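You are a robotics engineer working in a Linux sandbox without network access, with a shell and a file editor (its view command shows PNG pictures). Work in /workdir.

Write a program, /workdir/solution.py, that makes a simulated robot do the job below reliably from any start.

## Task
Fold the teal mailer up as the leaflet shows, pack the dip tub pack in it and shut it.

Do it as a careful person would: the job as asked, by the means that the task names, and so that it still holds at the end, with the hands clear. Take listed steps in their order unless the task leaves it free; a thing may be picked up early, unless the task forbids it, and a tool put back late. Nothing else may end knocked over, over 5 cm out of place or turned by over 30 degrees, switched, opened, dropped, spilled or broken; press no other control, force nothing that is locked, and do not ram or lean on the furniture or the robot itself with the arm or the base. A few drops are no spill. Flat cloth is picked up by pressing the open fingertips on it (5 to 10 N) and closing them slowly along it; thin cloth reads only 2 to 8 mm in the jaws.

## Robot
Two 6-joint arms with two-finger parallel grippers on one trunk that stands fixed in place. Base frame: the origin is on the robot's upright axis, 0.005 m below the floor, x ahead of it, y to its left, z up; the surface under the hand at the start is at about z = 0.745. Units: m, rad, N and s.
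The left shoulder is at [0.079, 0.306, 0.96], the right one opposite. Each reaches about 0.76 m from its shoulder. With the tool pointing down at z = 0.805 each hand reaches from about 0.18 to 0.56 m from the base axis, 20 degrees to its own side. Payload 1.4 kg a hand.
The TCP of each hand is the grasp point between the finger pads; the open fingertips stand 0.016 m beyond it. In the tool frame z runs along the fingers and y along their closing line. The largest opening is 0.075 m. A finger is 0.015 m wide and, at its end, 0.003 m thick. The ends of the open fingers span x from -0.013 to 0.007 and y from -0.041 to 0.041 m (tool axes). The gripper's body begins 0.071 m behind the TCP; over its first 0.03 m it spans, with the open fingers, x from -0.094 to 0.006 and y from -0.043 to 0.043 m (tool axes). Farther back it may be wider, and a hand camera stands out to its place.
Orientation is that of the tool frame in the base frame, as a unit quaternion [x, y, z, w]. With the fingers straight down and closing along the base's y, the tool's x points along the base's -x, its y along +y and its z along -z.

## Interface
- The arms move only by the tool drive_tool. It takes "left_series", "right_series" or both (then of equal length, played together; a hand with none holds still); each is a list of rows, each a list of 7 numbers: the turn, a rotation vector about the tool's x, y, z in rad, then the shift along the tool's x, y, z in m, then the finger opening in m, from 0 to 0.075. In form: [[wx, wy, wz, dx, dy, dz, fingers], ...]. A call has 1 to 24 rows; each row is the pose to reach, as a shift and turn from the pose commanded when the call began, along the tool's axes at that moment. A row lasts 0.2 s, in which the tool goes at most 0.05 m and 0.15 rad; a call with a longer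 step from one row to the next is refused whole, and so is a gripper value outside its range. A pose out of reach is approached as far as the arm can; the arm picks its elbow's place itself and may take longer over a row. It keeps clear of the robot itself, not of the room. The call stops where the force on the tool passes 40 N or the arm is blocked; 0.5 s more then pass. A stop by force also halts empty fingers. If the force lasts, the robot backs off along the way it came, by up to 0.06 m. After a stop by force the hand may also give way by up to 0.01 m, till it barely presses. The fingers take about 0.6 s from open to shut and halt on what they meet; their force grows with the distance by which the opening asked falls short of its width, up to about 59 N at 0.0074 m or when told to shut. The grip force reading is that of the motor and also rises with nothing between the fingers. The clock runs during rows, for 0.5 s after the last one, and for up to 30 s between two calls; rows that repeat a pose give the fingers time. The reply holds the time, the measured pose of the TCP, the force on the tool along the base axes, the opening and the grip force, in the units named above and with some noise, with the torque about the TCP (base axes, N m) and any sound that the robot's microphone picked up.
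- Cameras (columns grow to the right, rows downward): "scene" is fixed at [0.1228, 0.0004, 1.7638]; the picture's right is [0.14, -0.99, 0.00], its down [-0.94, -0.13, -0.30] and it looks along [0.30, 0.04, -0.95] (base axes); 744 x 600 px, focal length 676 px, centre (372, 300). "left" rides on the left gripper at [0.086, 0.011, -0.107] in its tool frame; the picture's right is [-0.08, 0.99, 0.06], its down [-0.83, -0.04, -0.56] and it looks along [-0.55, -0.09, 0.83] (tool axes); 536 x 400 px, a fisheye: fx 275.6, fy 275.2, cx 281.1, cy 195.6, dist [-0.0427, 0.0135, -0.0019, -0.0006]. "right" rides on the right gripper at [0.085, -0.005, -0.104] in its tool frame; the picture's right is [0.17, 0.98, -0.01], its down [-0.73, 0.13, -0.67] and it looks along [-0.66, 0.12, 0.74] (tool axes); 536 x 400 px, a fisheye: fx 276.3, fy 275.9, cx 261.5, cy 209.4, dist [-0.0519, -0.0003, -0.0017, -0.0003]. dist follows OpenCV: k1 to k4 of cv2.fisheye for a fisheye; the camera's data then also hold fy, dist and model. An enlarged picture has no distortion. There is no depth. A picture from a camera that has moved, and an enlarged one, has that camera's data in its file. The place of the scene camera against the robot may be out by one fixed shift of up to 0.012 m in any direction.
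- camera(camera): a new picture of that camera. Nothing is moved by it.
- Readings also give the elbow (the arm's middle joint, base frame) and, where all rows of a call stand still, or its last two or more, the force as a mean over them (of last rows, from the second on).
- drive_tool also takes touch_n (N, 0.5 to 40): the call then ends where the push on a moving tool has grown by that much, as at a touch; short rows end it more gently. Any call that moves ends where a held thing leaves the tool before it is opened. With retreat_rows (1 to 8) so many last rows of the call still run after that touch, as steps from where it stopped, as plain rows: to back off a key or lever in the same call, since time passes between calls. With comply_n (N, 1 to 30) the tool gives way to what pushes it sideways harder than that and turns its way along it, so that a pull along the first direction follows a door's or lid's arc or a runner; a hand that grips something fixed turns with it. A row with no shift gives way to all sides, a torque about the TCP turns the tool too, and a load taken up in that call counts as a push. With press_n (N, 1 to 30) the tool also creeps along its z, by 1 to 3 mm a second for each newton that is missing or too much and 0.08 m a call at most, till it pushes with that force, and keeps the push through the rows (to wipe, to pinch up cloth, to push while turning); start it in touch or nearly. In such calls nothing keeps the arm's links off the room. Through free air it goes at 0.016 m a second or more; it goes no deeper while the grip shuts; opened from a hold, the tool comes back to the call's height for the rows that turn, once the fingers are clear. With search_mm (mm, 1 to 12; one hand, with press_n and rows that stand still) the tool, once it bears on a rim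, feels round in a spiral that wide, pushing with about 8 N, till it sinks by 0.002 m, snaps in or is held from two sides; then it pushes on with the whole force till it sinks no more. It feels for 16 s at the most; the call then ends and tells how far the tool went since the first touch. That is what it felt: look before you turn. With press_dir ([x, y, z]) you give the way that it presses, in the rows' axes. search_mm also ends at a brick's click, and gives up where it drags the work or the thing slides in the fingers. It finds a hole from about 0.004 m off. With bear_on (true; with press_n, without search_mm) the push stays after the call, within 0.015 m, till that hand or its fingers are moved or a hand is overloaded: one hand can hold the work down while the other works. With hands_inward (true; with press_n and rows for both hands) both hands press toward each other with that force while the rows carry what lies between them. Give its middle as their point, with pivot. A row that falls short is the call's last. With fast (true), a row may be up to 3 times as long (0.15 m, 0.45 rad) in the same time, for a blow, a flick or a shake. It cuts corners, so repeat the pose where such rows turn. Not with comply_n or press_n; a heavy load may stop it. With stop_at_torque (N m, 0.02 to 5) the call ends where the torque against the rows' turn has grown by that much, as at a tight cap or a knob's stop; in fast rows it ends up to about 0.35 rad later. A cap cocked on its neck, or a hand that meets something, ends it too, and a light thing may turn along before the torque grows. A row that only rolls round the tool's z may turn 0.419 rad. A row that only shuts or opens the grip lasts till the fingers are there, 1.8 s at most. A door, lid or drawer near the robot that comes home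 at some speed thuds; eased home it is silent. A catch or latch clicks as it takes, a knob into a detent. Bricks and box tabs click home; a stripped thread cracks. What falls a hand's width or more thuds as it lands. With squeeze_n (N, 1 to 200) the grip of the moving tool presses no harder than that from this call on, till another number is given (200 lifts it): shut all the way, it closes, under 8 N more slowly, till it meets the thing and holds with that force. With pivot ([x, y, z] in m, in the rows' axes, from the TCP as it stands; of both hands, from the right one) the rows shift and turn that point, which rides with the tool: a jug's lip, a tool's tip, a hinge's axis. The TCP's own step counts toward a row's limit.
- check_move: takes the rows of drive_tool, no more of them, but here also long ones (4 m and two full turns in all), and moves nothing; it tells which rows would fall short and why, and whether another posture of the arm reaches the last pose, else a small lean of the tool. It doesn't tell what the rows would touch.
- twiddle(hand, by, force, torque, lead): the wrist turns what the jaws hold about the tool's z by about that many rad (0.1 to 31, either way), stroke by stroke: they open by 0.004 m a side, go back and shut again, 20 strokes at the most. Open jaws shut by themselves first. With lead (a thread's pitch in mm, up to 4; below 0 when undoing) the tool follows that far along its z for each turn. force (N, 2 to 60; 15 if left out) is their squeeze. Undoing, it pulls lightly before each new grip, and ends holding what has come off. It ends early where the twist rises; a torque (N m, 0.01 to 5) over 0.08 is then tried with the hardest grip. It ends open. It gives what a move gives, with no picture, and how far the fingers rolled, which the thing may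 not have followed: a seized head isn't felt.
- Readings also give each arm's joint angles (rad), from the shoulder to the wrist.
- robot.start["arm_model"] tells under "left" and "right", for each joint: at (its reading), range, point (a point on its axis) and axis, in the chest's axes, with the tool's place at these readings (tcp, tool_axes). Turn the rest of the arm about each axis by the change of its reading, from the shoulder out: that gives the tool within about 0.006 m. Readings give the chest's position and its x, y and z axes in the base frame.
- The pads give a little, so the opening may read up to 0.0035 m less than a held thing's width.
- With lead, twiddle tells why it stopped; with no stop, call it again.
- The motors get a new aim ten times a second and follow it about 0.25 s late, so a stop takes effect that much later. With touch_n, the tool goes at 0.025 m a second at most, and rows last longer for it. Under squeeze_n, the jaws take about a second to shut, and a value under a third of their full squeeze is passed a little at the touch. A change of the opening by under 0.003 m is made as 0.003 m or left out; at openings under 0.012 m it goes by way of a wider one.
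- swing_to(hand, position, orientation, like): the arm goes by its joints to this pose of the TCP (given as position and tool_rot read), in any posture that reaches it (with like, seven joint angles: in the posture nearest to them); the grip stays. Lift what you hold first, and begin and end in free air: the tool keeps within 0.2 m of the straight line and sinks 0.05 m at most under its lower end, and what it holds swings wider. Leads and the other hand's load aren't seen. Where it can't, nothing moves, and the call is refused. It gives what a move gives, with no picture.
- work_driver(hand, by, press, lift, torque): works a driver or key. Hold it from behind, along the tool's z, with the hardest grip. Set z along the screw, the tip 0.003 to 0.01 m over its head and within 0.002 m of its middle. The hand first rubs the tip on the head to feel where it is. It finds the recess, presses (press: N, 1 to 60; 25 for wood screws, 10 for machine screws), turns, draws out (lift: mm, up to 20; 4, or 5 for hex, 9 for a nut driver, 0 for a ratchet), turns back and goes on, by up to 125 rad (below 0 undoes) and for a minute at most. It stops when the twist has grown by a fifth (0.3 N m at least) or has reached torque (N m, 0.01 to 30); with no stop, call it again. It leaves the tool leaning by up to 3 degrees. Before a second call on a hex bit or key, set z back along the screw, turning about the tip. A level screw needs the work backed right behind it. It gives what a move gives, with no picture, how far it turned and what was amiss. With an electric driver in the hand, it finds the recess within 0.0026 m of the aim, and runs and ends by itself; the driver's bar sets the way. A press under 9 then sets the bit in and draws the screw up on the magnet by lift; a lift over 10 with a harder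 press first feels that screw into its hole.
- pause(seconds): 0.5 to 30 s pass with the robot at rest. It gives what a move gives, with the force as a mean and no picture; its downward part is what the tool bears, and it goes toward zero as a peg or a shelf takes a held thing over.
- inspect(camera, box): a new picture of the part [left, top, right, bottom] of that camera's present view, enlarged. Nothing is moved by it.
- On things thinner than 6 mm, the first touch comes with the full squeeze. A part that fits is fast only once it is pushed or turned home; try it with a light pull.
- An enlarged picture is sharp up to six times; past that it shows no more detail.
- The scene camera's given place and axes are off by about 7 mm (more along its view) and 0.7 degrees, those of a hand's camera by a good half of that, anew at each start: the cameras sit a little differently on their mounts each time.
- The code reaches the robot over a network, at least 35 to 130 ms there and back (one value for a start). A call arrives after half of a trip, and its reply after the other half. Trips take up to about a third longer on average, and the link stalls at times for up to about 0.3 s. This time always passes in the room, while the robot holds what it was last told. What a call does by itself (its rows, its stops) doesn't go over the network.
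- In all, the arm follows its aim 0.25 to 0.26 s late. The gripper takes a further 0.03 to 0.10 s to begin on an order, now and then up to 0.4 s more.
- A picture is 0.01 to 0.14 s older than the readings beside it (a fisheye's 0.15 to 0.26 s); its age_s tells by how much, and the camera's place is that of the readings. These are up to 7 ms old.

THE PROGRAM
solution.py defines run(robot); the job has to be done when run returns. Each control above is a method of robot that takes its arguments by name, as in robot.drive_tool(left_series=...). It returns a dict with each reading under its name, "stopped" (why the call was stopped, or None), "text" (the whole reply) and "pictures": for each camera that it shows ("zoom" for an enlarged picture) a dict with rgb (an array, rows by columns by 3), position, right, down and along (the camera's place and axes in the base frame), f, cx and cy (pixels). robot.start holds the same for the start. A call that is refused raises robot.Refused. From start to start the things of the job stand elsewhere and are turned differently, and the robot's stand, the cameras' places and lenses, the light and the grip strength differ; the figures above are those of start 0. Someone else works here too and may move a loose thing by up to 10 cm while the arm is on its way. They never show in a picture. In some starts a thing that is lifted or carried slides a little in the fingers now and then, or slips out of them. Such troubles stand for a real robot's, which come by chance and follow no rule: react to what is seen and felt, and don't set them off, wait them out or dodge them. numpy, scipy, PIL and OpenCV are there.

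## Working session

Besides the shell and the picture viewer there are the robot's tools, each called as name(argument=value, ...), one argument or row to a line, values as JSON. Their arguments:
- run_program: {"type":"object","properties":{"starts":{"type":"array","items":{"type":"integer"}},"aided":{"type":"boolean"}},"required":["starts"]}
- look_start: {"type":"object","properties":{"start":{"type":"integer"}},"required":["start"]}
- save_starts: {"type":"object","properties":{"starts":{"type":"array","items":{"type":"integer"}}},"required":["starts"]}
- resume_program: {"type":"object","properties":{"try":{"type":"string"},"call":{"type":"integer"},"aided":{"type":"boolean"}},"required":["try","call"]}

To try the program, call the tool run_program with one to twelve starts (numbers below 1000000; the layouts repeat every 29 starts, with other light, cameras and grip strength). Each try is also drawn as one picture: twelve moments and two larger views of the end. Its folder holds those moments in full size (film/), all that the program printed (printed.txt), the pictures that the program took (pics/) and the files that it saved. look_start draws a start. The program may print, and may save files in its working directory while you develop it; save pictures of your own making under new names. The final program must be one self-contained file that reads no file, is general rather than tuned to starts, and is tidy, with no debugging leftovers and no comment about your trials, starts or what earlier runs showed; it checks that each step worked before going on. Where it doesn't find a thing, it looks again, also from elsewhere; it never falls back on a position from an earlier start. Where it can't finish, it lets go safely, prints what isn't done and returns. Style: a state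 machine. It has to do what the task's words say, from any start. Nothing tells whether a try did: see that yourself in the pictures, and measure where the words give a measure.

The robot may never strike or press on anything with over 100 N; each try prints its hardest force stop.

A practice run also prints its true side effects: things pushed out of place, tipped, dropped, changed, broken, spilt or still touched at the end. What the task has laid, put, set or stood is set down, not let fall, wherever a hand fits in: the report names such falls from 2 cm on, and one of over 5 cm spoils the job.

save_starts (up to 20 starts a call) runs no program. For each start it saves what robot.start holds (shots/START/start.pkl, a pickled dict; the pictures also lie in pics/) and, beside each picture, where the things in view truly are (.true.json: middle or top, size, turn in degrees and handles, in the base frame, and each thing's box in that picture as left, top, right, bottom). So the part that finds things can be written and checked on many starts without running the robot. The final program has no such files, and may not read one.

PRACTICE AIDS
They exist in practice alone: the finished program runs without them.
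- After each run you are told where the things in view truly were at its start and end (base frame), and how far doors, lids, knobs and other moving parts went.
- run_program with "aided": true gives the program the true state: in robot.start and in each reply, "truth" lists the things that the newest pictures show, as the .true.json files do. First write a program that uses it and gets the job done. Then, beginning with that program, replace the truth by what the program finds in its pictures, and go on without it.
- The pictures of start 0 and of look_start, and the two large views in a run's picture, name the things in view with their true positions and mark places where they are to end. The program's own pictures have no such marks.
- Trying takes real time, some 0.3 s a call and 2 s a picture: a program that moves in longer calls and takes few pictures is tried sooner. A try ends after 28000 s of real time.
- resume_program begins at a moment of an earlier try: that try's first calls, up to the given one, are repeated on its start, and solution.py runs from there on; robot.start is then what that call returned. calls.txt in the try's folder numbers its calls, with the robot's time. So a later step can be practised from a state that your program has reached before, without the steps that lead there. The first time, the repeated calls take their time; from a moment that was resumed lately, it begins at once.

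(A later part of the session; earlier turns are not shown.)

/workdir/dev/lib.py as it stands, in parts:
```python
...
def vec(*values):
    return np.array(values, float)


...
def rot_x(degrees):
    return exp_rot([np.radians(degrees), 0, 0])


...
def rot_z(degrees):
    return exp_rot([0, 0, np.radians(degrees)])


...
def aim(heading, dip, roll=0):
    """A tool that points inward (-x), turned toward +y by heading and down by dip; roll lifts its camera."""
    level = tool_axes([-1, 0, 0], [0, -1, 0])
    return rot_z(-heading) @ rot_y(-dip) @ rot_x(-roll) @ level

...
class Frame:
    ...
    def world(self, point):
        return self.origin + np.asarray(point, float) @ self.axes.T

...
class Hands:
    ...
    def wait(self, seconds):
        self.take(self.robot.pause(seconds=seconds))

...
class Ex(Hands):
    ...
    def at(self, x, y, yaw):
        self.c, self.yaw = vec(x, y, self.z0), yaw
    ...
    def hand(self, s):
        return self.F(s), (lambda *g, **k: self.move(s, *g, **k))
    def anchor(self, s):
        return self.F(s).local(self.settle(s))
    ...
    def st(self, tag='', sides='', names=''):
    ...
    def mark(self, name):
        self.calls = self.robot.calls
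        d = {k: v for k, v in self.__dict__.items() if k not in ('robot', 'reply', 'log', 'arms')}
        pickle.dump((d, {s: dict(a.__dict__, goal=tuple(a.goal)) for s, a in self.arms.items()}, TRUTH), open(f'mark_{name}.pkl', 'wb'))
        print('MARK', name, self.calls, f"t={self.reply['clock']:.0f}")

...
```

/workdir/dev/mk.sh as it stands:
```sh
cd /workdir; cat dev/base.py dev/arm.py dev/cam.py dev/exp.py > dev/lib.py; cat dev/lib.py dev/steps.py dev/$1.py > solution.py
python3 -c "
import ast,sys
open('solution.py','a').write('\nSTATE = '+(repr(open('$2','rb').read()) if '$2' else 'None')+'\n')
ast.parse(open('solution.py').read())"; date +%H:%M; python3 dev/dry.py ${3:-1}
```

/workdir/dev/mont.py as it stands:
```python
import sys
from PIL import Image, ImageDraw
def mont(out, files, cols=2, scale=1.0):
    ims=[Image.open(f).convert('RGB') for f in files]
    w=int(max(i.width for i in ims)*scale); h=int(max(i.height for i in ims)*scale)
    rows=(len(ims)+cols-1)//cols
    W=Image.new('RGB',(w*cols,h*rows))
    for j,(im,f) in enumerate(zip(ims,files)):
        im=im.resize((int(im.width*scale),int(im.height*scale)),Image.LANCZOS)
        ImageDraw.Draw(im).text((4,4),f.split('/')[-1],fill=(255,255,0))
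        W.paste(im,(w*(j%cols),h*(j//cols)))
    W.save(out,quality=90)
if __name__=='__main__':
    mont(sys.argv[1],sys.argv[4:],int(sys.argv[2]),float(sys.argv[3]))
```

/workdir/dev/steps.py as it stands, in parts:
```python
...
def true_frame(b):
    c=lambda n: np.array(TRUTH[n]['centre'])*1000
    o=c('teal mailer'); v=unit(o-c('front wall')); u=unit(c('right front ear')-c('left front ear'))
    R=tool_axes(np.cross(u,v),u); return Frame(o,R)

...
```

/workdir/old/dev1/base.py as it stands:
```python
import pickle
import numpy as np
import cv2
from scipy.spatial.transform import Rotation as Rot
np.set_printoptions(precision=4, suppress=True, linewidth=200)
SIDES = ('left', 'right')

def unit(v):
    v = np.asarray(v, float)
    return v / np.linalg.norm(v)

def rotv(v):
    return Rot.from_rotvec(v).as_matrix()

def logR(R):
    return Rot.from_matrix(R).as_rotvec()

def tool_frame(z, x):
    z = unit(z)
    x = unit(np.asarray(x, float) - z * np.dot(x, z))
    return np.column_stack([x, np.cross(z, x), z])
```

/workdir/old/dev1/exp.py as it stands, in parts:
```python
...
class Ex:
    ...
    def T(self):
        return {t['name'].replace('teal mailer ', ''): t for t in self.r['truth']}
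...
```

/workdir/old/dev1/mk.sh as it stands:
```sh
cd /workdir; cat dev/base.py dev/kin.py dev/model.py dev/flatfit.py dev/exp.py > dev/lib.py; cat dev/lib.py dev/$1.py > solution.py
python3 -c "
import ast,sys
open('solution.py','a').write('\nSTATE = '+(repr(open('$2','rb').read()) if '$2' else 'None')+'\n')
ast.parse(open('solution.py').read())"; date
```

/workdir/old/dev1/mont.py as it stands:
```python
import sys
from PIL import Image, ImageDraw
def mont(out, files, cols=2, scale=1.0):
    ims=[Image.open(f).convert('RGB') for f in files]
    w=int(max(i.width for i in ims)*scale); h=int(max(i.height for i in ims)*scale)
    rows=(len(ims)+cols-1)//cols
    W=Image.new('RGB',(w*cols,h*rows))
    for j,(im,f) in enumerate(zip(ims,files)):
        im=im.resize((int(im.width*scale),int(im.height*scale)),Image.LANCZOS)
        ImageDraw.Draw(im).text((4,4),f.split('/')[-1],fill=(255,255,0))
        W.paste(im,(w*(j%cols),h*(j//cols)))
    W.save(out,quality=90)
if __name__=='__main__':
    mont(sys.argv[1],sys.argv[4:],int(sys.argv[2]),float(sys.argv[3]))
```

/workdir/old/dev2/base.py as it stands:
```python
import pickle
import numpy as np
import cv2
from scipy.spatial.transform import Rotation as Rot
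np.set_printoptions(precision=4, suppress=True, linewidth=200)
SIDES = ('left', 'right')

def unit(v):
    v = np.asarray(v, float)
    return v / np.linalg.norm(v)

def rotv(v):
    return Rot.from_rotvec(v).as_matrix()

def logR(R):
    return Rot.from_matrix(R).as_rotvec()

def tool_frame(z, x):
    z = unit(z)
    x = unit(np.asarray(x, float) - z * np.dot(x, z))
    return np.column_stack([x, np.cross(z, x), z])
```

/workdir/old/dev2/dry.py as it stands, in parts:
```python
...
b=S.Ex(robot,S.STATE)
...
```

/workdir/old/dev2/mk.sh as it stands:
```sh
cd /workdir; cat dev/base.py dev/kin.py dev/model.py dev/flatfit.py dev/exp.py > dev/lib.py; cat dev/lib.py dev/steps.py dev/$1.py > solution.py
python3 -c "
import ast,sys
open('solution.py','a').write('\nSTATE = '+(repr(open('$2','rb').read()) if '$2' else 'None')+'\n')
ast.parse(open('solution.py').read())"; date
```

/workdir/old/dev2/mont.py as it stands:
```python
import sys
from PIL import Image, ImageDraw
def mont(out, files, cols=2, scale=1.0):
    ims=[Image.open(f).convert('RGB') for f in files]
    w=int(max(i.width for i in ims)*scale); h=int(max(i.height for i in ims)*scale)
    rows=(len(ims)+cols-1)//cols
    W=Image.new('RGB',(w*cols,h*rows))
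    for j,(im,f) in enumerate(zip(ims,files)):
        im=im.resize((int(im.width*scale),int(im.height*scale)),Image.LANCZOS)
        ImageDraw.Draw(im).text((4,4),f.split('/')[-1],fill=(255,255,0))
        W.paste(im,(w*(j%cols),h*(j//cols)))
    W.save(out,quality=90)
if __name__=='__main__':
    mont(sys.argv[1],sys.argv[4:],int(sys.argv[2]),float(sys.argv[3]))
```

resume_program(
  try="041_start1",
  call=63,
  aided=true,
)

```text
start 1: the program ran to its end; ended at 186 s after 71 calls; force stops 0; side effects: tub mailer front is still touched; picture: runs/043_start1/film.png
truly, at the start (base frame, m): teal mailer middle [0.304, 0.076, 0.737], turned -93.0 degrees; dip tub pack middle [0.604, -0.197, 0.756], turned 151.0 degrees; teal mailer inside top [0.308, 0.076, 0.738], turned -93.0 degrees; teal mailer left outer wall middle [0.311, 0.199, 0.737], turned to -0.0 degrees (shut 90.0, open 0.0); teal mailer left front ear middle [0.234, 0.195, 0.737], turned to -0.0 degrees (shut 90.0, open 0.0); teal mailer left wall top middle [0.313, 0.229, 0.737], turned to 0.0 degrees (shut 90.0, open 0.0); teal mailer left back ear middle [0.387, 0.187, 0.737], turned to 0.0 degrees (shut 90.0, open 0.0); teal mailer left inner wall middle [0.314, 0.259, 0.737], turned to 0.0 degrees (shut 90.0, open 0.0); teal mailer front wall middle [0.227, 0.08, 0.737], turned to -0.0 degrees (shut 90.0, open 0.0); teal mailer back wall middle [0.382, 0.072, 0.737], turned to -0.0 degrees (shut 90.0, open 0.0); teal mailer left lid wing middle [0.465, 0.171, 0.737], turned to 0.0 degrees (shut 90.0, open 0.0); teal mailer lid middle [0.459, 0.068, 0.737], turned to -0.0 degrees (shut 90.0, open 0.0); teal mailer right outer wall middle [0.298, -0.047, 0.737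], turned to -0.0 degrees (shut 90.0, open 0.0); teal mailer right front ear middle [0.221, -0.035, 0.737], turned to -0.0 degrees (shut 90.0, open 0.0); teal mailer right back ear middle [0.375, -0.043, 0.737], turned to 0.0 degrees (shut 90.0, open 0.0); teal mailer right wall top middle [0.296, -0.077, 0.737], turned to 0.0 degrees (shut 90.0, open 0.0)
truly, at the end (base frame, m): teal mailer middle [0.398, 0.008, 0.737], turned -90.0 degrees; dip tub pack middle [0.604, -0.197, 0.756], turned 151.0 degrees; teal mailer inside top [0.402, 0.008, 0.738], turned -90.0 degrees; teal mailer right inner wall middle [0.399, -0.108, 0.802], turned to 61.3 degrees (shut 90.0, open 0.0); teal mailer left front ear middle [0.346, 0.122, 0.763], turned to 0.0 degrees (shut 90.0, open 0.0); teal mailer front wall middle [0.347, 0.007, 0.764], turned to 90.3 degrees (shut 90.0, open 0.0); teal mailer right wall top middle [0.399, -0.126, 0.78], turned to 25.7 degrees (shut 90.0, open 0.0); teal mailer right front ear middle [0.37, -0.082, 0.763], turned to 98.5 degrees (shut 90.0, open 0.0); teal mailer right outer wall middle [0.399, -0.107, 0.757], turned to 47.8 degrees (shut 90.0, open 0.0); teal mailer left outer wall middle [0.397, 0.131, 0.737], turned to 0.7 degrees (shut 90.0, open 0.0); teal mailer right lid wing middle [0.503, -0.096, 0.827], turned to 0.0 degrees (shut 90.0, open 0.0); teal mailer left wall top middle [0.397, 0.161, 0.738], turned to 0.4 degrees (shut 90.0, open 0.0); teal mailer left back ear middle [0.461, 0.123, 0.759], turned to 0.1 degrees (shut 90.0, open 0.0); teal mailer back wall middle [0.463, 0.008, 0.76], turned to 59.8 degrees (shut 90.0, open 0.0); teal mailer lid middle [0.502, 0.008, 0.827], turned to -0.1 degrees (shut 90.0, open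 0.0); teal mailer left inner wall middle [0.397, 0.191, 0.738], turned to 0.2 degrees (shut 90.0, open 0.0)
truly, parts that move: teal mailer left outer wall turns from 90 (shut) to 0 (open) degrees: -0 at the start, -0 to 0.9 on the way, 0.7 at the end; teal mailer left front ear turns from 90 (shut) to 0 (open) degrees: -0 at the start, -0 to -0 on the way, 0 at the end; teal mailer left wall top turns from 90 (shut) to 0 (open) degrees: 0 at the start, 0 to 0.4 on the way, 0.4 at the end; teal mailer left back ear turns from 90 (shut) to 0 (open) degrees: 0 at the start, 0 to 0.1 on the way, 0.1 at the end; teal mailer left inner wall turns from 90 (shut) to 0 (open) degrees: 0 at the start, 0 to 0.2 on the way, 0.2 at the end; teal mailer front wall turns from 90 (shut) to 0 (open) degrees: -0 at the start, -0.2 to 106.9 on the way, 90.3 at the end; teal mailer back wall turns from 90 (shut) to 0 (open) degrees: -0 at the start, -0 to 87 on the way, 59.8 at the end; teal mailer left lid wing turns from 90 (shut) to 0 (open) degrees: 0 at the start, 0 to 0.8 on the way, 0.8 at the end
regrip l[59 44 119] e[-1 -1 1] F[0 0 0] g2.1 m[-6 54 51]-112/82 B=82 
placed l[59 -17 99] e[-1 -1 2] F[0 1 -1] g2.1 m[-4 22 42]-91/54 B=69 F=1 
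down l[58 -47 17] e[-2 7 3] F[0 -1 -3] g2.2 m[-3 8 0]-90 F=77 
110 l[58 -37 18] e[-2 9 4] F[0 -1 -2] g2.1 m[-3 9 0]-90 F=107 
front l[53 -52 19] e[1 1 4] F[0 0 -4] g2.1 m[0 0 0]-91 F=89 
MARK front 79 t=112
pre r[113 76 28] e[-2 -2 -2] F[1 0 1] m[0 1 0]-91 
90 r[98 6 29] e[-2 -12 -1] F[-1 2 -1] m[-1 3 0]-89 B=73 Rbe=68 
150 r[58 32 36] e[-5 5 6] F[1 0 1] m[-1 4 0]-89 Rbe=35 
ins r[64 26 29] e[0 -1 -1] F[1 0 1] m[-1 4 0]-89 Rbe=35 
rest m[-1 4 0]-89 Rbe=26 
pre r[123 -67 29] e[-1 0 -1] F[2 -1 1] m[-1 4 0]-89 
90 r[101 -14 30] e[2 5 0] F[0 -1 1] m[-2 9 0]-89 Rfe=82 
150 r[61 -25 30] e[-2 1 0] F[0 -2 1] m[-1 8 0]-89 Rfe=160 
ins r[65 -28 29] e[1 -1 -1] F[0 -1 0] m[-1 7 0]-89 Rfe=165 
rest m[-1 6 0]-89 Rfe=98 
MARK rears 107 t=160
lifted m[2 -7 16]-90/18 F=71 
under r[196 -21 3] e[1 -1 -2] F[-1 0 0] m[0 -10 0]-90 F=90 Ri=3 Ro=7 Rt=4 
70 r[134 -2 80] e[3 -2 -3] F[-1 0 0] m[0 -8 0]-89 B=55 Rbe=70 Ri=8 Ro=60 Rt=9 
0 r[97 -2 84] e[-2 -2 0] F[-1 0 -1] g30.2 m[0 -8 0]-89 Rbe=87 Ri=6 Ro=86 Rt=7 
60 r[71 -2 71] e[1 -2 -1] F[-2 0 -3] g40.4 m[0 -8 0]-89 Rbe=96 Ri=12 Ro=91 Rt=48 
90 r[66 -1 59] e[3 -1 3] F[-2 2 -7] g40.4 m[0 -8 0]-89 Rfe=104 Ri=43 Ro=91 Rt=50 
  >> 5.10 times; it has an f, cx and cy of its own 
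135 r[68 4 46] e[-1 4 11] F[0 3 -10] g28.7 m[0 -8 0]-89 Rbe=90 Rfe=98 Ri=97 Ro=89 Rt=30 
170 r[78 6 42] e[-7 6 18] F[-1 3 -9] g22.0 m[0 -8 0]-89 B=58 Ri=111 Ro=89 Rt=26 
shut r[85 6 42] e[-8 6 18] F[-1 4 -10] g21.3 m[0 -8 0]-89 Ri=113 Ro=90 Rt=26 
 [0.189, -0.216, 1.1869]
right joints allow a turn about the tool's z of: [1.396, -0.698]
chest position: [-0.0003, 0.0002, 0.96]
chest axes: [[1.0, 0.0, 0.0003], [0.0, 1.0, 0.0], [-0.0003, 0.0, 1.0]]
open r[91 2 87] e[-2 2 4] F[0 1 -2] g30.7 m[0 -9 0]-90 B=60 Rbe=62 Ri=61 Ro=48 Rt=26 
  >> 5.10 times; it has an f, cx and cy of its own 
MARK rside 134 t=186
```

```bash
cd /workdir && ls runs/043_start1/pics | grep png; python3 dev/mont.py view/a.jpg 3 0.7 $(ls runs/043_start1/pics/*.png | tail -3)
```

```text
097_scene.png
149_zoom.png
152_right.png
160_zoom.png
```

View /workdir/view/a.jpg

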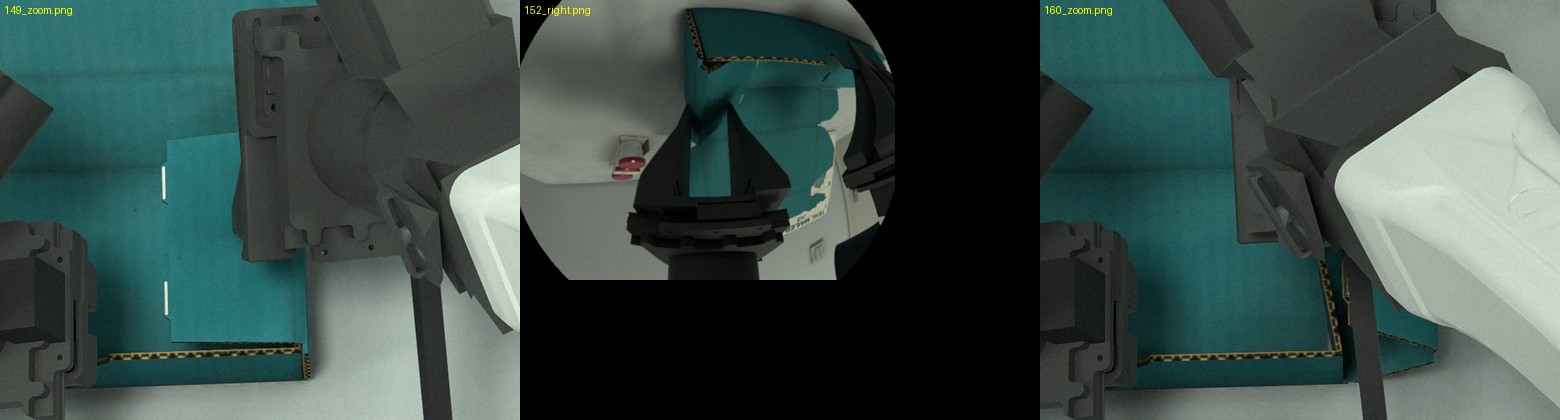

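```bash
cd /workdir
cat > dev/e15.py <<'E'
def main(b, a, w, H):
    P,go=b.hand('left'); RL=aim(80,0,180); T=true_frame(b)
    o=T.world([0,w,0]); b.at(*(o-rot_z(b.yaw)@[0,w,0])[:2],b.yaw); P,go=b.hand('left')
    low=vec(0,37.5*np.sign(-RL[2,1]),0)
    S=lambda t,f=0,n=-2: P(vec(15,w,0)+rot_x(-t)@[0,-2*w-12,n],rot_x(-np.interp(t,[90,150],[85,75]))@RL,75,at=low,force=[0,0,-f])
    go(P(b.anchor('left')+[0,0,40],at=low),S(75)); b.st('up','l','B')
    go(S(100),S(120,1),S(140,2),step=8); b.st('140','l')
    for t,f in ((150,3),(160,4),(170,6)):
        go(S(t,f),step=8); b.st(f'{t}','l','B')
    b.wait(8); b.st('held','l','B')
    go(*[S(t) for t in (150,130,110,90,70)],step=12); b.st('rest','l','B'); b.mark('back')
E
sh dev/mk.sh e15 runs/041_start1/mark_back.pkl
```

```text
08:21
dry ok
```

resume_program(
  try="041_start1",
  call=63,
  aided=true,
)

```text
start 1: the program ran to its end; ended at 116 s after 13 calls; force stops 0; side effects: the hand isn't clear of tub mailer; picture: runs/044_start1/film.png
truly, at the start (base frame, m): teal mailer middle [0.304, 0.076, 0.737], turned -93.0 degrees; dip tub pack middle [0.604, -0.197, 0.756], turned 151.0 degrees; teal mailer inside top [0.308, 0.076, 0.738], turned -93.0 degrees; teal mailer left outer wall middle [0.311, 0.199, 0.737], turned to -0.0 degrees (shut 90.0, open 0.0); teal mailer left front ear middle [0.234, 0.195, 0.737], turned to -0.0 degrees (shut 90.0, open 0.0); teal mailer left wall top middle [0.313, 0.229, 0.737], turned to 0.0 degrees (shut 90.0, open 0.0); teal mailer left back ear middle [0.387, 0.187, 0.737], turned to 0.0 degrees (shut 90.0, open 0.0); teal mailer left inner wall middle [0.314, 0.259, 0.737], turned to 0.0 degrees (shut 90.0, open 0.0); teal mailer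 front wall middle [0.227, 0.08, 0.737], turned to -0.0 degrees (shut 90.0, open 0.0); teal mailer back wall middle [0.382, 0.072, 0.737], turned to -0.0 degrees (shut 90.0, open 0.0); teal mailer left lid wing middle [0.465, 0.171, 0.737], turned to 0.0 degrees (shut 90.0, open 0.0); teal mailer lid middle [0.459, 0.068, 0.737], turned to -0.0 degrees (shut 90.0, open 0.0); teal mailer right outer wall middle [0.298, -0.047, 0.737], turned to -0.0 degrees (shut 90.0, open 0.0); teal mailer right front ear middle [0.221, -0.035, 0.737], turned to -0.0 degrees (shut 90.0, open 0.0); teal mailer right back ear middle [0.375, -0.043, 0.737], turned to 0.0 degrees (shut 90.0, open 0.0); teal mailer right wall top middle [0.296, -0.077, 0.737], turned to 0.0 degrees (shut 90.0, open 0.0)
truly, at the end (base frame, m): teal mailer middle [0.435, 0.06, 0.786], turned -112.0 degrees; dip tub pack middle [0.604, -0.197, 0.756], turned 151.0 degrees; teal mailer inside top [0.437, 0.06, 0.783], turned -112.0 degrees; teal mailer front wall middle [0.404, 0.073, 0.855], turned to -27.4 degrees (shut 90.0, open 0.0); teal mailer left front ear middle [0.449, 0.179, 0.854], turned to 0.0 degrees (shut 90.0, open 0.0); teal mailer left outer wall middle [0.482, 0.175, 0.786], turned to -0.8 degrees (shut 90.0, open 0.0); teal mailer right front ear middle [0.361, -0.033, 0.854], turned to 0.0 degrees (shut 90.0, open 0.0); teal mailer left wall top middle [0.493, 0.203, 0.786], turned to 0.4 degrees (shut 90.0, open 0.0); teal mailer back wall middle [0.474, 0.045, 0.737], turned to 72.9 degrees (shut 90.0, open 0.0); teal mailer right outer wall middle [0.388, -0.053, 0.786], turned to -0.9 degrees (shut 90.0, open 0.0); teal mailer left back ear middle [0.516, 0.151, 0.737], turned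 to 0.0 degrees (shut 90.0, open 0.0); teal mailer left inner wall middle [0.504, 0.23, 0.786], turned to 0.2 degrees (shut 90.0, open 0.0); teal mailer right wall top middle [0.376, -0.081, 0.786], turned to 0.4 degrees (shut 90.0, open 0.0); teal mailer right back ear middle [0.429, -0.061, 0.737], turned to 0.0 degrees (shut 90.0, open 0.0); teal mailer lid middle [0.544, 0.015, 0.737], turned to 0.3 degrees (shut 90.0, open 0.0); teal mailer right inner wall middle [0.364, -0.108, 0.786], turned to -0.4 degrees (shut 90.0, open 0.0)
truly, parts that move: teal mailer left outer wall turns from 90 (shut) to 0 (open) degrees: -0 at the start, -0.9 to -0 on the way, -0.8 at the end; teal mailer left front ear turns from 90 (shut) to 0 (open) degrees: -0 at the start, -0 to -0 on the way, 0 at the end; teal mailer left wall top turns from 90 (shut) to 0 (open) degrees: 0 at the start, 0 to 0.4 on the way, 0.4 at the end; teal mailer left back ear turns from 90 (shut) to 0 (open) degrees: 0 at the start, 0 to 0 on the way, 0 at the end; teal mailer left inner wall turns from 90 (shut) to 0 (open) degrees: 0 at the start, 0 to 0.2 on the way, 0.2 at the end; teal mailer front wall turns from 90 (shut) to 0 (open) degrees: -0 at the start, -54.5 to 1.6 on the way, -27.4 at the end; teal mailer back wall turns from 90 (shut) to 0 (open) degrees: -0 at the start, -0 to 127.5 on the way, 72.9 at the end; teal mailer left lid wing turns from 90 (shut) to 0 (open) degrees: 0 at the start, 0 to 0 on the way, 0 at the end
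up l[15 19 109] e[0 -1 -1] F[0 0 1] g75.0 m[1 47 50]-112/78 B=78 
140 l[15 122 70] e[0 -16 -5] F[0 2 -2] g75.0 m[1 121 51]-114/92 B=92 F=-1 
150 l[15 135 63] e[0 -15 4] F[0 3 -7] g75.0 m[1 132 50]-114/104 B=103 F=-4 
160 l[15 142 60] e[0 -16 19] F[0 5 -12] g75.0 m[1 138 48]-114/109 B=109 F=-14 
170 l[14 152 43] e[-1 -12 21] F[0 6 -16] g75.0 m[2 152 41]-114/127 B=126 F=-52 
held l[15 152 42] e[0 -12 20] F[0 6 -16] g75.0 m[3 152 41]-114/128 B=128 F=-54 Ro=-1 
rest l[16 10 106] e[1 0 0] F[0 0 1] g75.0 m[6 108 49]-112/73 B=73 F=-27 
MARK back 76 t=116
```

```bash
cd /workdir && ls dev runs | head -100
```

```text
dev:
arm.py
base.py
cam.py
dry.py
e13.py
e14.py
e15.py
exp.py
flatfit.py
kin.py
lib.py
mk.sh
model.py
mont.py
ortho.py
reach.py
steps.py
t1.py
t2.py
t3.py
t4.py
t5.py
t6.py
t7.py
t8.py

runs:
003_start0
004_start3
005_start1
006_start1
006_start23
006_start3
007_start1
008_start1
008_start34
009_start1
010_start1
011_start1
012_start1
013_start1
014_start1
015_start1
016_start1
017_start1
018_start1
019_start1
020_start1
021_start1
022_start1
023_start1
024_start1
025_start1
026_start1
027_start1
027_start11
027_start24
028_start1
028_start11
028_start24
029_start1
030_start1
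031_start1
032_start1
033_start1
034_start1
035_start1
036_start1
037_start1
038_start1
039_start1
040_start1
041_start1
042_start1
043_start1
044_start1
```

```bash
cd /workdir && cat dev/base.py dev/arm.py dev/cam.py
```

```text
import pickle
from collections import namedtuple

import cv2
import numpy as np
from scipy.optimize import least_squares
from scipy.spatial.transform import Rotation
np.set_printoptions(precision=2, suppress=True, linewidth=200)

SIDES = ('left', 'right')
OTHER = {'left': 'right', 'right': 'left'}
SIGN = {'left': -1, 'right': 1}
UP = np.array([0.0, 0.0, 1.0])


def vec(*values):
    return np.array(values, float)


def unit(v):
    return np.asarray(v, float) / (np.linalg.norm(v) + 1e-12)


def skew(a):
    return np.array([[0, -a[2], a[1]], [a[2], 0, -a[0]], [-a[1], a[0], 0]])


def exp_rot(v):
    angle = np.linalg.norm(v) + 1e-12
    K = skew(np.asarray(v) / angle)
    return np.eye(3) + np.sin(angle) * K + (1 - np.cos(angle)) * K @ K


def log_rot(R):
    return Rotation.from_matrix(R).as_rotvec()


def rot_x(degrees):
    return exp_rot([np.radians(degrees), 0, 0])


def rot_y(degrees):
    return exp_rot([0, np.radians(degrees), 0])


def rot_z(degrees):
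    return exp_rot([0, 0, np.radians(degrees)])


def tool_axes(z, x):
    z = unit(z)
    x = unit(np.asarray(x, float) - z * np.dot(x, z))
    return np.column_stack([x, np.cross(z, x), z])


def aim(heading, dip, roll=0):
    """A tool that points inward (-x), turned toward +y by heading and down by dip; roll lifts its camera."""
    level = tool_axes([-1, 0, 0], [0, -1, 0])
    return rot_z(-heading) @ rot_y(-dip) @ rot_x(-roll) @ level

TIP = vec(0, 0, 16)
STIFFNESS = vec(80, 80, 80, 10, 10, 10) * 1000
DROOP = vec(0, -2.5, -2.5, 0, -1, -1.5) / 1000
HULL = vec([-94, 20, -60], [-94, -20, -60], [88, 0, -124], [-94, 45, -116], [-94, -45, -116],
           [6, 45, -87], [6, -45, -87], [6, 45, -116], [6, -45, -116], [-44, 0, -186])
OVER_TABLE = vec(12, 12, 40, 12, 12, 12, 12, 12, 12, 47, 47, 47, 47)
SHELF_EDGE = vec(148, 0, 832)
OFF_BODY = vec(*[49] * 9, *[66] * 4, *[80] * 10)
CARRIED_BY = np.vstack([np.ones((len(HULL), 6)), np.tri(6, k=-1)[3:]])
EXACT, IN_PLANE, LOOSE = vec(600, 600, 600), vec(600, 10, 600), vec(10, 10, 10)
EASY_POSTURE = {'right': vec(0.6, 0.8, 1.3, 0.8, 1.57, 0), 'left': vec(0.6, 0.8, 1.3, 0.8, 1.57, 0)}

Goal = namedtuple('Goal', 'point axes gap force at firm', defaults=(None, None, None, np.zeros(3), None, None))


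class Trouble(Exception):
    """A step did not go as planned."""


class Frame:
    """A place to describe motions from. Its axes may be mirrored, so that one description serves both hands."""

    def __init__(self, origin, axes):
        self.origin, self.axes = np.array(origin, float), np.array(axes, float)

    def world(self, point):
        return self.origin + np.asarray(point, float) @ self.axes.T

    def local(self, point):
        return (point - self.origin) @ self.axes

    def __call__(self, point=None, axes=None, gap=None, force=(0, 0, 0), at=None, firm=None):
        if axes is not None:
            axes = tool_axes(self.axes @ axes[:, 2], self.axes @ axes[:, 0])
        if point is not None:
            point = self.world(point)
            at = np.zeros(3) if at is None else at * vec(1, np.sign(np.linalg.det(self.axes)), 1)
        return Goal(point, axes, gap, self.axes @ force, at, firm)


class Arm:
    def __init__(self, start, side):
        model, self.side = start['arm_model'][side], side
        chest, turn = vec(*start['chest position']) * 1000, np.array(start['chest axes']).T
        joints = {key: np.delete(model[key], 2, 0) for key in ('at', 'range', 'point', 'axis')}
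        self.zero = joints['at']
        self.low, self.high = joints['range'].T
        self.low[1] = max(self.low[1], -0.25)
        self.points = joints['point'] * 1000 @ turn.T + chest
        self.axes = np.array([unit(turn @ axis) for axis in joints['axis']])
        self.tool = Rotation.from_matrix(turn @ np.array(model['tool_axes']).T).as_matrix()
        self.tip = turn @ model['tcp'] * 1000 + chest + self.tool @ TIP
        self.offset, self.caution = np.zeros(6), 0

    def chain(self, q):
        R, shift, points, axes = np.eye(3), np.zeros(3), np.zeros((6, 3)), np.zeros((6, 3))
        for i in range(6):
            points[i], axes[i] = R @ self.points[i] + shift, R @ self.axes[i]
            R = R @ exp_rot(self.axes[i] * (q[i] - self.zero[i]))
            shift = points[i] - R @ self.points[i]
        return R @ self.tip + shift, R @ self.tool, points, axes

    def pose(self, q=None):
        return self.chain(self.q + self.offset if q is None else q)[:2]

    def levers(self, q):
        tip, _, points, axes = self.chain(q)
        return np.cross(axes, tip - points)

    def read(self, reply):
        self.q = np.delete(reply[self.side + '_joint angles'], 2)
        self.gap = reply[self.side + '_grip_width'] * 1000

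    def restart(self, command):
        self.command, self.way = command, np.sign(command - self.q)
        self.goal = Goal(*self.pose(), self.gap, np.zeros(3), np.zeros(3), LOOSE)

    def misfit(self, q, goal):
        """How far a posture is from the goal, and how deep in the table, the robot's shelf and the joints' ends."""
        tip, R, points, axes = self.chain(q)
        point = tip + R @ goal.at
        hull = np.vstack([tip + HULL @ R.T, points[3:]])
        moves = np.cross(axes, hull[:, None] - points) * CARRIED_BY[..., None]
        low = np.minimum(hull[:, 2] - self.table - OVER_TABLE, 0)
        aimed = hull + (np.cross(axes, tip - points) @ goal.force / STIFFNESS - self.offset) @ moves
        away = np.vstack([np.maximum(aimed - SHELF_EDGE, 0) * [1, 0, 1], aimed[:len(HULL)] - self.points[1]])
        distance = np.linalg.norm(away, axis=1) + 1e-9
        near = np.minimum(distance - OFF_BODY - self.caution, 0)
        past = q - np.clip(q, self.low + self.offset + 0.09, self.high + self.offset - 0.09)
        errors = np.r_[3 * (point - goal.point), goal.firm * log_rot(goal.axes.T @ R), low, near, 300 * past]
        half = goal.axes @ exp_rot(errors[3:6] / goal.firm / 2)
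        slopes = np.vstack([3 * np.cross(axes, point - points).T, goal.firm[:, None] * (axes @ half).T,
                            moves[..., 2] * (low < 0)[:, None],
                            np.einsum('ijk,ik->ij', np.vstack([moves, moves[:len(HULL)]]), away)
                             * ((near < 0) / distance)[:, None],
                            np.diag(300 * (past != 0))])
        return errors, slopes

    def solve(self, goal, q):
        """The true joint angles that meet a goal best, and what they leave unmet (mm)."""
        errors, slopes = self.misfit(q, goal)
        damping = 30.0
        for _ in range(150):
            step = -np.linalg.solve(slopes.T @ slopes + damping * np.eye(6), slopes.T @ errors)
            if np.abs(step).max() < 1e-4:
                break
            trial = q + step * min(1, 0.3 / np.abs(step).max())
            e, s = self.misfit(trial, goal)
            trial = trial - np.linalg.solve(s.T @ s + 3000 * np.eye(6), s.T @ e)
            e, s = self.misfit(trial, goal)
            if e @ e < errors @ errors:
                q, errors, slopes, damping = trial, e, s, damping / 3
            else:
                damping = damping * 5 + 30
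        return q, np.linalg.norm(errors * np.r_[np.ones(3), goal.firm > 100, np.ones(len(errors) - 6)])

    def slack(self, q):
        return vec(5, 11 + 16 * max(0, np.sin(q[1])), 12, 12, 13, 10) / 1000

    def push(self):
        """The force that the fingertips exert, from how far the joints trail their command."""
        band = self.slack(self.q)
        lag = (self.command - self.q - DROOP) / band - self.way
        return np.linalg.lstsq(self.levers(self.q) / (STIFFNESS * band)[:, None], lag, rcond=None)[0]

    def plan(self, goals, step, by_joints=False):
        """Rows of (joint readings, gap, force) through the goals, and the last goal as it will be met."""
        last, q, rows = self.goal, self.q + self.offset, []
        for goal in goals:
            if goal.axes is not None and goal.firm is None:
                goal = goal._replace(firm=LOOSE)
            goal = wanted = Goal(*[old if new is None else new for old, new in zip(last, goal)])
            begin = q
            end, unmet = self.solve(goal, EASY_POSTURE[self.side] if by_joints else q)
            if unmet > 6:
                raise Trouble(f'the {self.side} hand cannot reach {goal.point.round()}' + f' {end} {unmet:.0f}')
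            goal = goal._replace(axes=self.pose(end)[1])
            note(self, wanted, goal, end)
            turn = log_rot(last.axes.T @ goal.axes)
            swing = np.abs(end - begin)
            count = max(1, np.linalg.norm(goal.point - last.point) / step, np.linalg.norm(turn) / 0.1,
                        np.linalg.norm(goal.force - last.force) / 2.5, abs(goal.gap - last.gap) / 20,
                        by_joints * max(swing[:3].sum() / 0.07, swing.sum() / 0.13))
            for t in np.linspace(0, 1, int(np.ceil(count)) + 1)[1:]:
                between = Goal(*[a + (b - a) * t for a, b in zip(last, goal)])
                between = between._replace(axes=last.axes @ exp_rot(turn * t), firm=np.minimum(last.firm, goal.firm))
                q = begin + (end - begin) * t if by_joints or t == 1 else self.solve(between, q)[0]
                rows.append((q - self.offset, between.gap, between.force))
            last = goal
        return rows, last

    def commands(self, rows):
        """Joint commands that lead the soft, sticking joints along the rows, in steps that the robot accepts."""
        q, last, way, commands = self.q, self.command, self.way, []
        for wanted, gap, force in rows:
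            change = wanted - q
            moves = (np.abs(change) > 0.002) | (change * way > 0)
            way, q = np.where(moves, np.sign(change), way), np.where(moves, wanted, q)
            command = wanted + DROOP + way * self.slack(q) + self.levers(wanted) @ force / STIFFNESS
            command = np.clip(command, self.low + 0.01, self.high - 0.01)
            (p0, R0), (p1, R1) = self.pose(last), self.pose(command)
            count = int(max(np.linalg.norm(p1 - p0) / 45, np.linalg.norm(log_rot(R0.T @ R1)) / 0.14)) + 1
            commands += [(last + (command - last) * (i + 1) / count, gap, way) for i in range(count)]
            last = command
        return commands

    def series(self, commands):
        """The commands as rows for drive_tool."""
        p0, R0 = self.pose(self.command)
        rows = []
        for q, gap, _ in commands:
            p, R = self.pose(q)
            shift = R0.T @ (p - R @ TIP - p0) + TIP
            rows.append(np.r_[log_rot(R0.T @ R), shift / 1000, np.clip(gap, 0, 75) / 1000].tolist())
        return rows


class Hands:
    def __init__(self, robot, start):
        self.robot = robot
        self.arms = {side: Arm(start, side) for side in SIDES}
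        self.take(robot.start)
        for arm in self.arms.values():
            arm.restart(arm.q)

    def take(self, reply):
        self.reply = reply
        for arm in self.arms.values():
            arm.read(reply)
        heard(self, reply)

    def series(self, commands, numbers):
        return {side + '_series': self.arms[side].series([rows[min(i, len(rows) - 1)] for i in numbers])
                for side, rows in commands.items()}

    def go(self, goals, step=30, by_joints=False):
        """Move one hand or both through their goals, step mm a row."""
        for caution in (0, 8, 16, 28):
            for side in goals:
                self.arms[side].caution = caution
            plans = {side: self.arms[side].plan(path, step, by_joints) for side, path in goals.items()}
            commands = {side: self.arms[side].commands(rows) for side, (rows, _) in plans.items()}
            count = max(map(len, commands.values())) + 1
            samples = np.linspace(0, count - 1, min(count, 24)).round().astype(int)
            text = self.robot.check_move(**self.series(commands, samples))['text']
            if 'short' not in text:
                break
            print('  CHECK', caution, text[:6] + text[text.find('('):][:80])
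        else:
            raise Trouble('the robot is in its own way')
        for first in range(0, count, 24):
            numbers = range(first, min(first + 24, count))
            self.take(self.robot.drive_tool(**self.series(commands, numbers)))
            for side, rows in commands.items():
                self.arms[side].command, _, self.arms[side].way = rows[min(numbers[-1], len(rows) - 1)]
            if self.reply['stopped']:
                raise Trouble('a move was stopped: ' + self.reply['stopped'])
        for side, (_, goal) in plans.items():
            self.arms[side].goal = goal

    def move(self, side, *goals, **options):
        self.go({side: goals}, **options)

    def insist(self, side, limit, times=2):
        """Push on toward the goal with up to limit newtons."""
        arm = self.arms[side]
        for _ in range(times):
            force = arm.push()
            self.move(side, Goal(force=force * min(1, limit / np.linalg.norm(force))))

    def settle(self, side):
        """Accept the place where the hand has come to rest as its goal."""
        arm = self.arms[side]
        tip, R = arm.pose()
        arm.goal = arm.goal._replace(point=tip + R @ arm.goal.at)
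        return arm.goal.point

    def wait(self, seconds):
        self.take(self.robot.pause(seconds=seconds))

    def park(self, side):
        arm = self.arms[side]
        position, R = vec(200, -500 * SIGN[side], 980), tool_axes(-UP, [-0.6, SIGN[side], 0])
        self.take(self.robot.swing_to(hand=side, position=(position / 1000).tolist(),
                                      orientation=Rotation.from_matrix(R).as_quat().tolist()))
        arm.restart(arm.solve(Goal(position, R, at=-TIP, firm=EXACT), arm.q)[0])


class Camera:
    def __init__(self, picture):
        self.rgb = picture.get('rgb')
        self.position = vec(*picture['position']) * 1000
        self.axes = Rotation.from_matrix(np.column_stack([picture[k] for k in ('right', 'down', 'along')])).as_matrix()
        self.focal = vec(picture['f'], picture.get('fy', picture['f']))
        self.centre = vec(picture['cx'], picture['cy']) - 0.5
        self.fisheye = np.r_[1, picture['dist']][::-1] if picture.get('model') == 'fisheye' else None

    def bulge(self, angle):
        return np.polyval(self.fisheye, np.minimum(angle, 1.4) ** 2)

    def pixels(self, X):
        """Pixels of points given in the camera's own axes."""
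        if self.fisheye is None:
            return X[..., :2] / np.maximum(X[..., 2:], 1e-3) * self.focal + self.centre
        r = np.hypot(X[..., 0], X[..., 1]) + 1e-12
        angle = np.arctan2(r, X[..., 2])
        return X[..., :2] * (angle * self.bulge(angle) / r)[..., None] * self.focal + self.centre

    def rays(self, pixels):
        """Directions of pixels, in the camera's own axes."""
        m = (np.asarray(pixels, float) - self.centre) / self.focal
        r = np.linalg.norm(m, axis=-1) + 1e-12
        angle = np.arctan(r)
        for _ in range(0 if self.fisheye is None else 12):
            angle = r / self.bulge(angle)
        return np.concatenate([m * (np.sin(angle) / r)[..., None], np.cos(angle)[..., None]], -1)

    def project(self, points):
        return self.pixels((points - self.position) @ self.axes)

    def on_level(self, pixels, z):
        rays = self.rays(pixels) @ self.axes.T
        return self.position + rays * ((z - self.position[2]) / rays[..., 2])[..., None]
```

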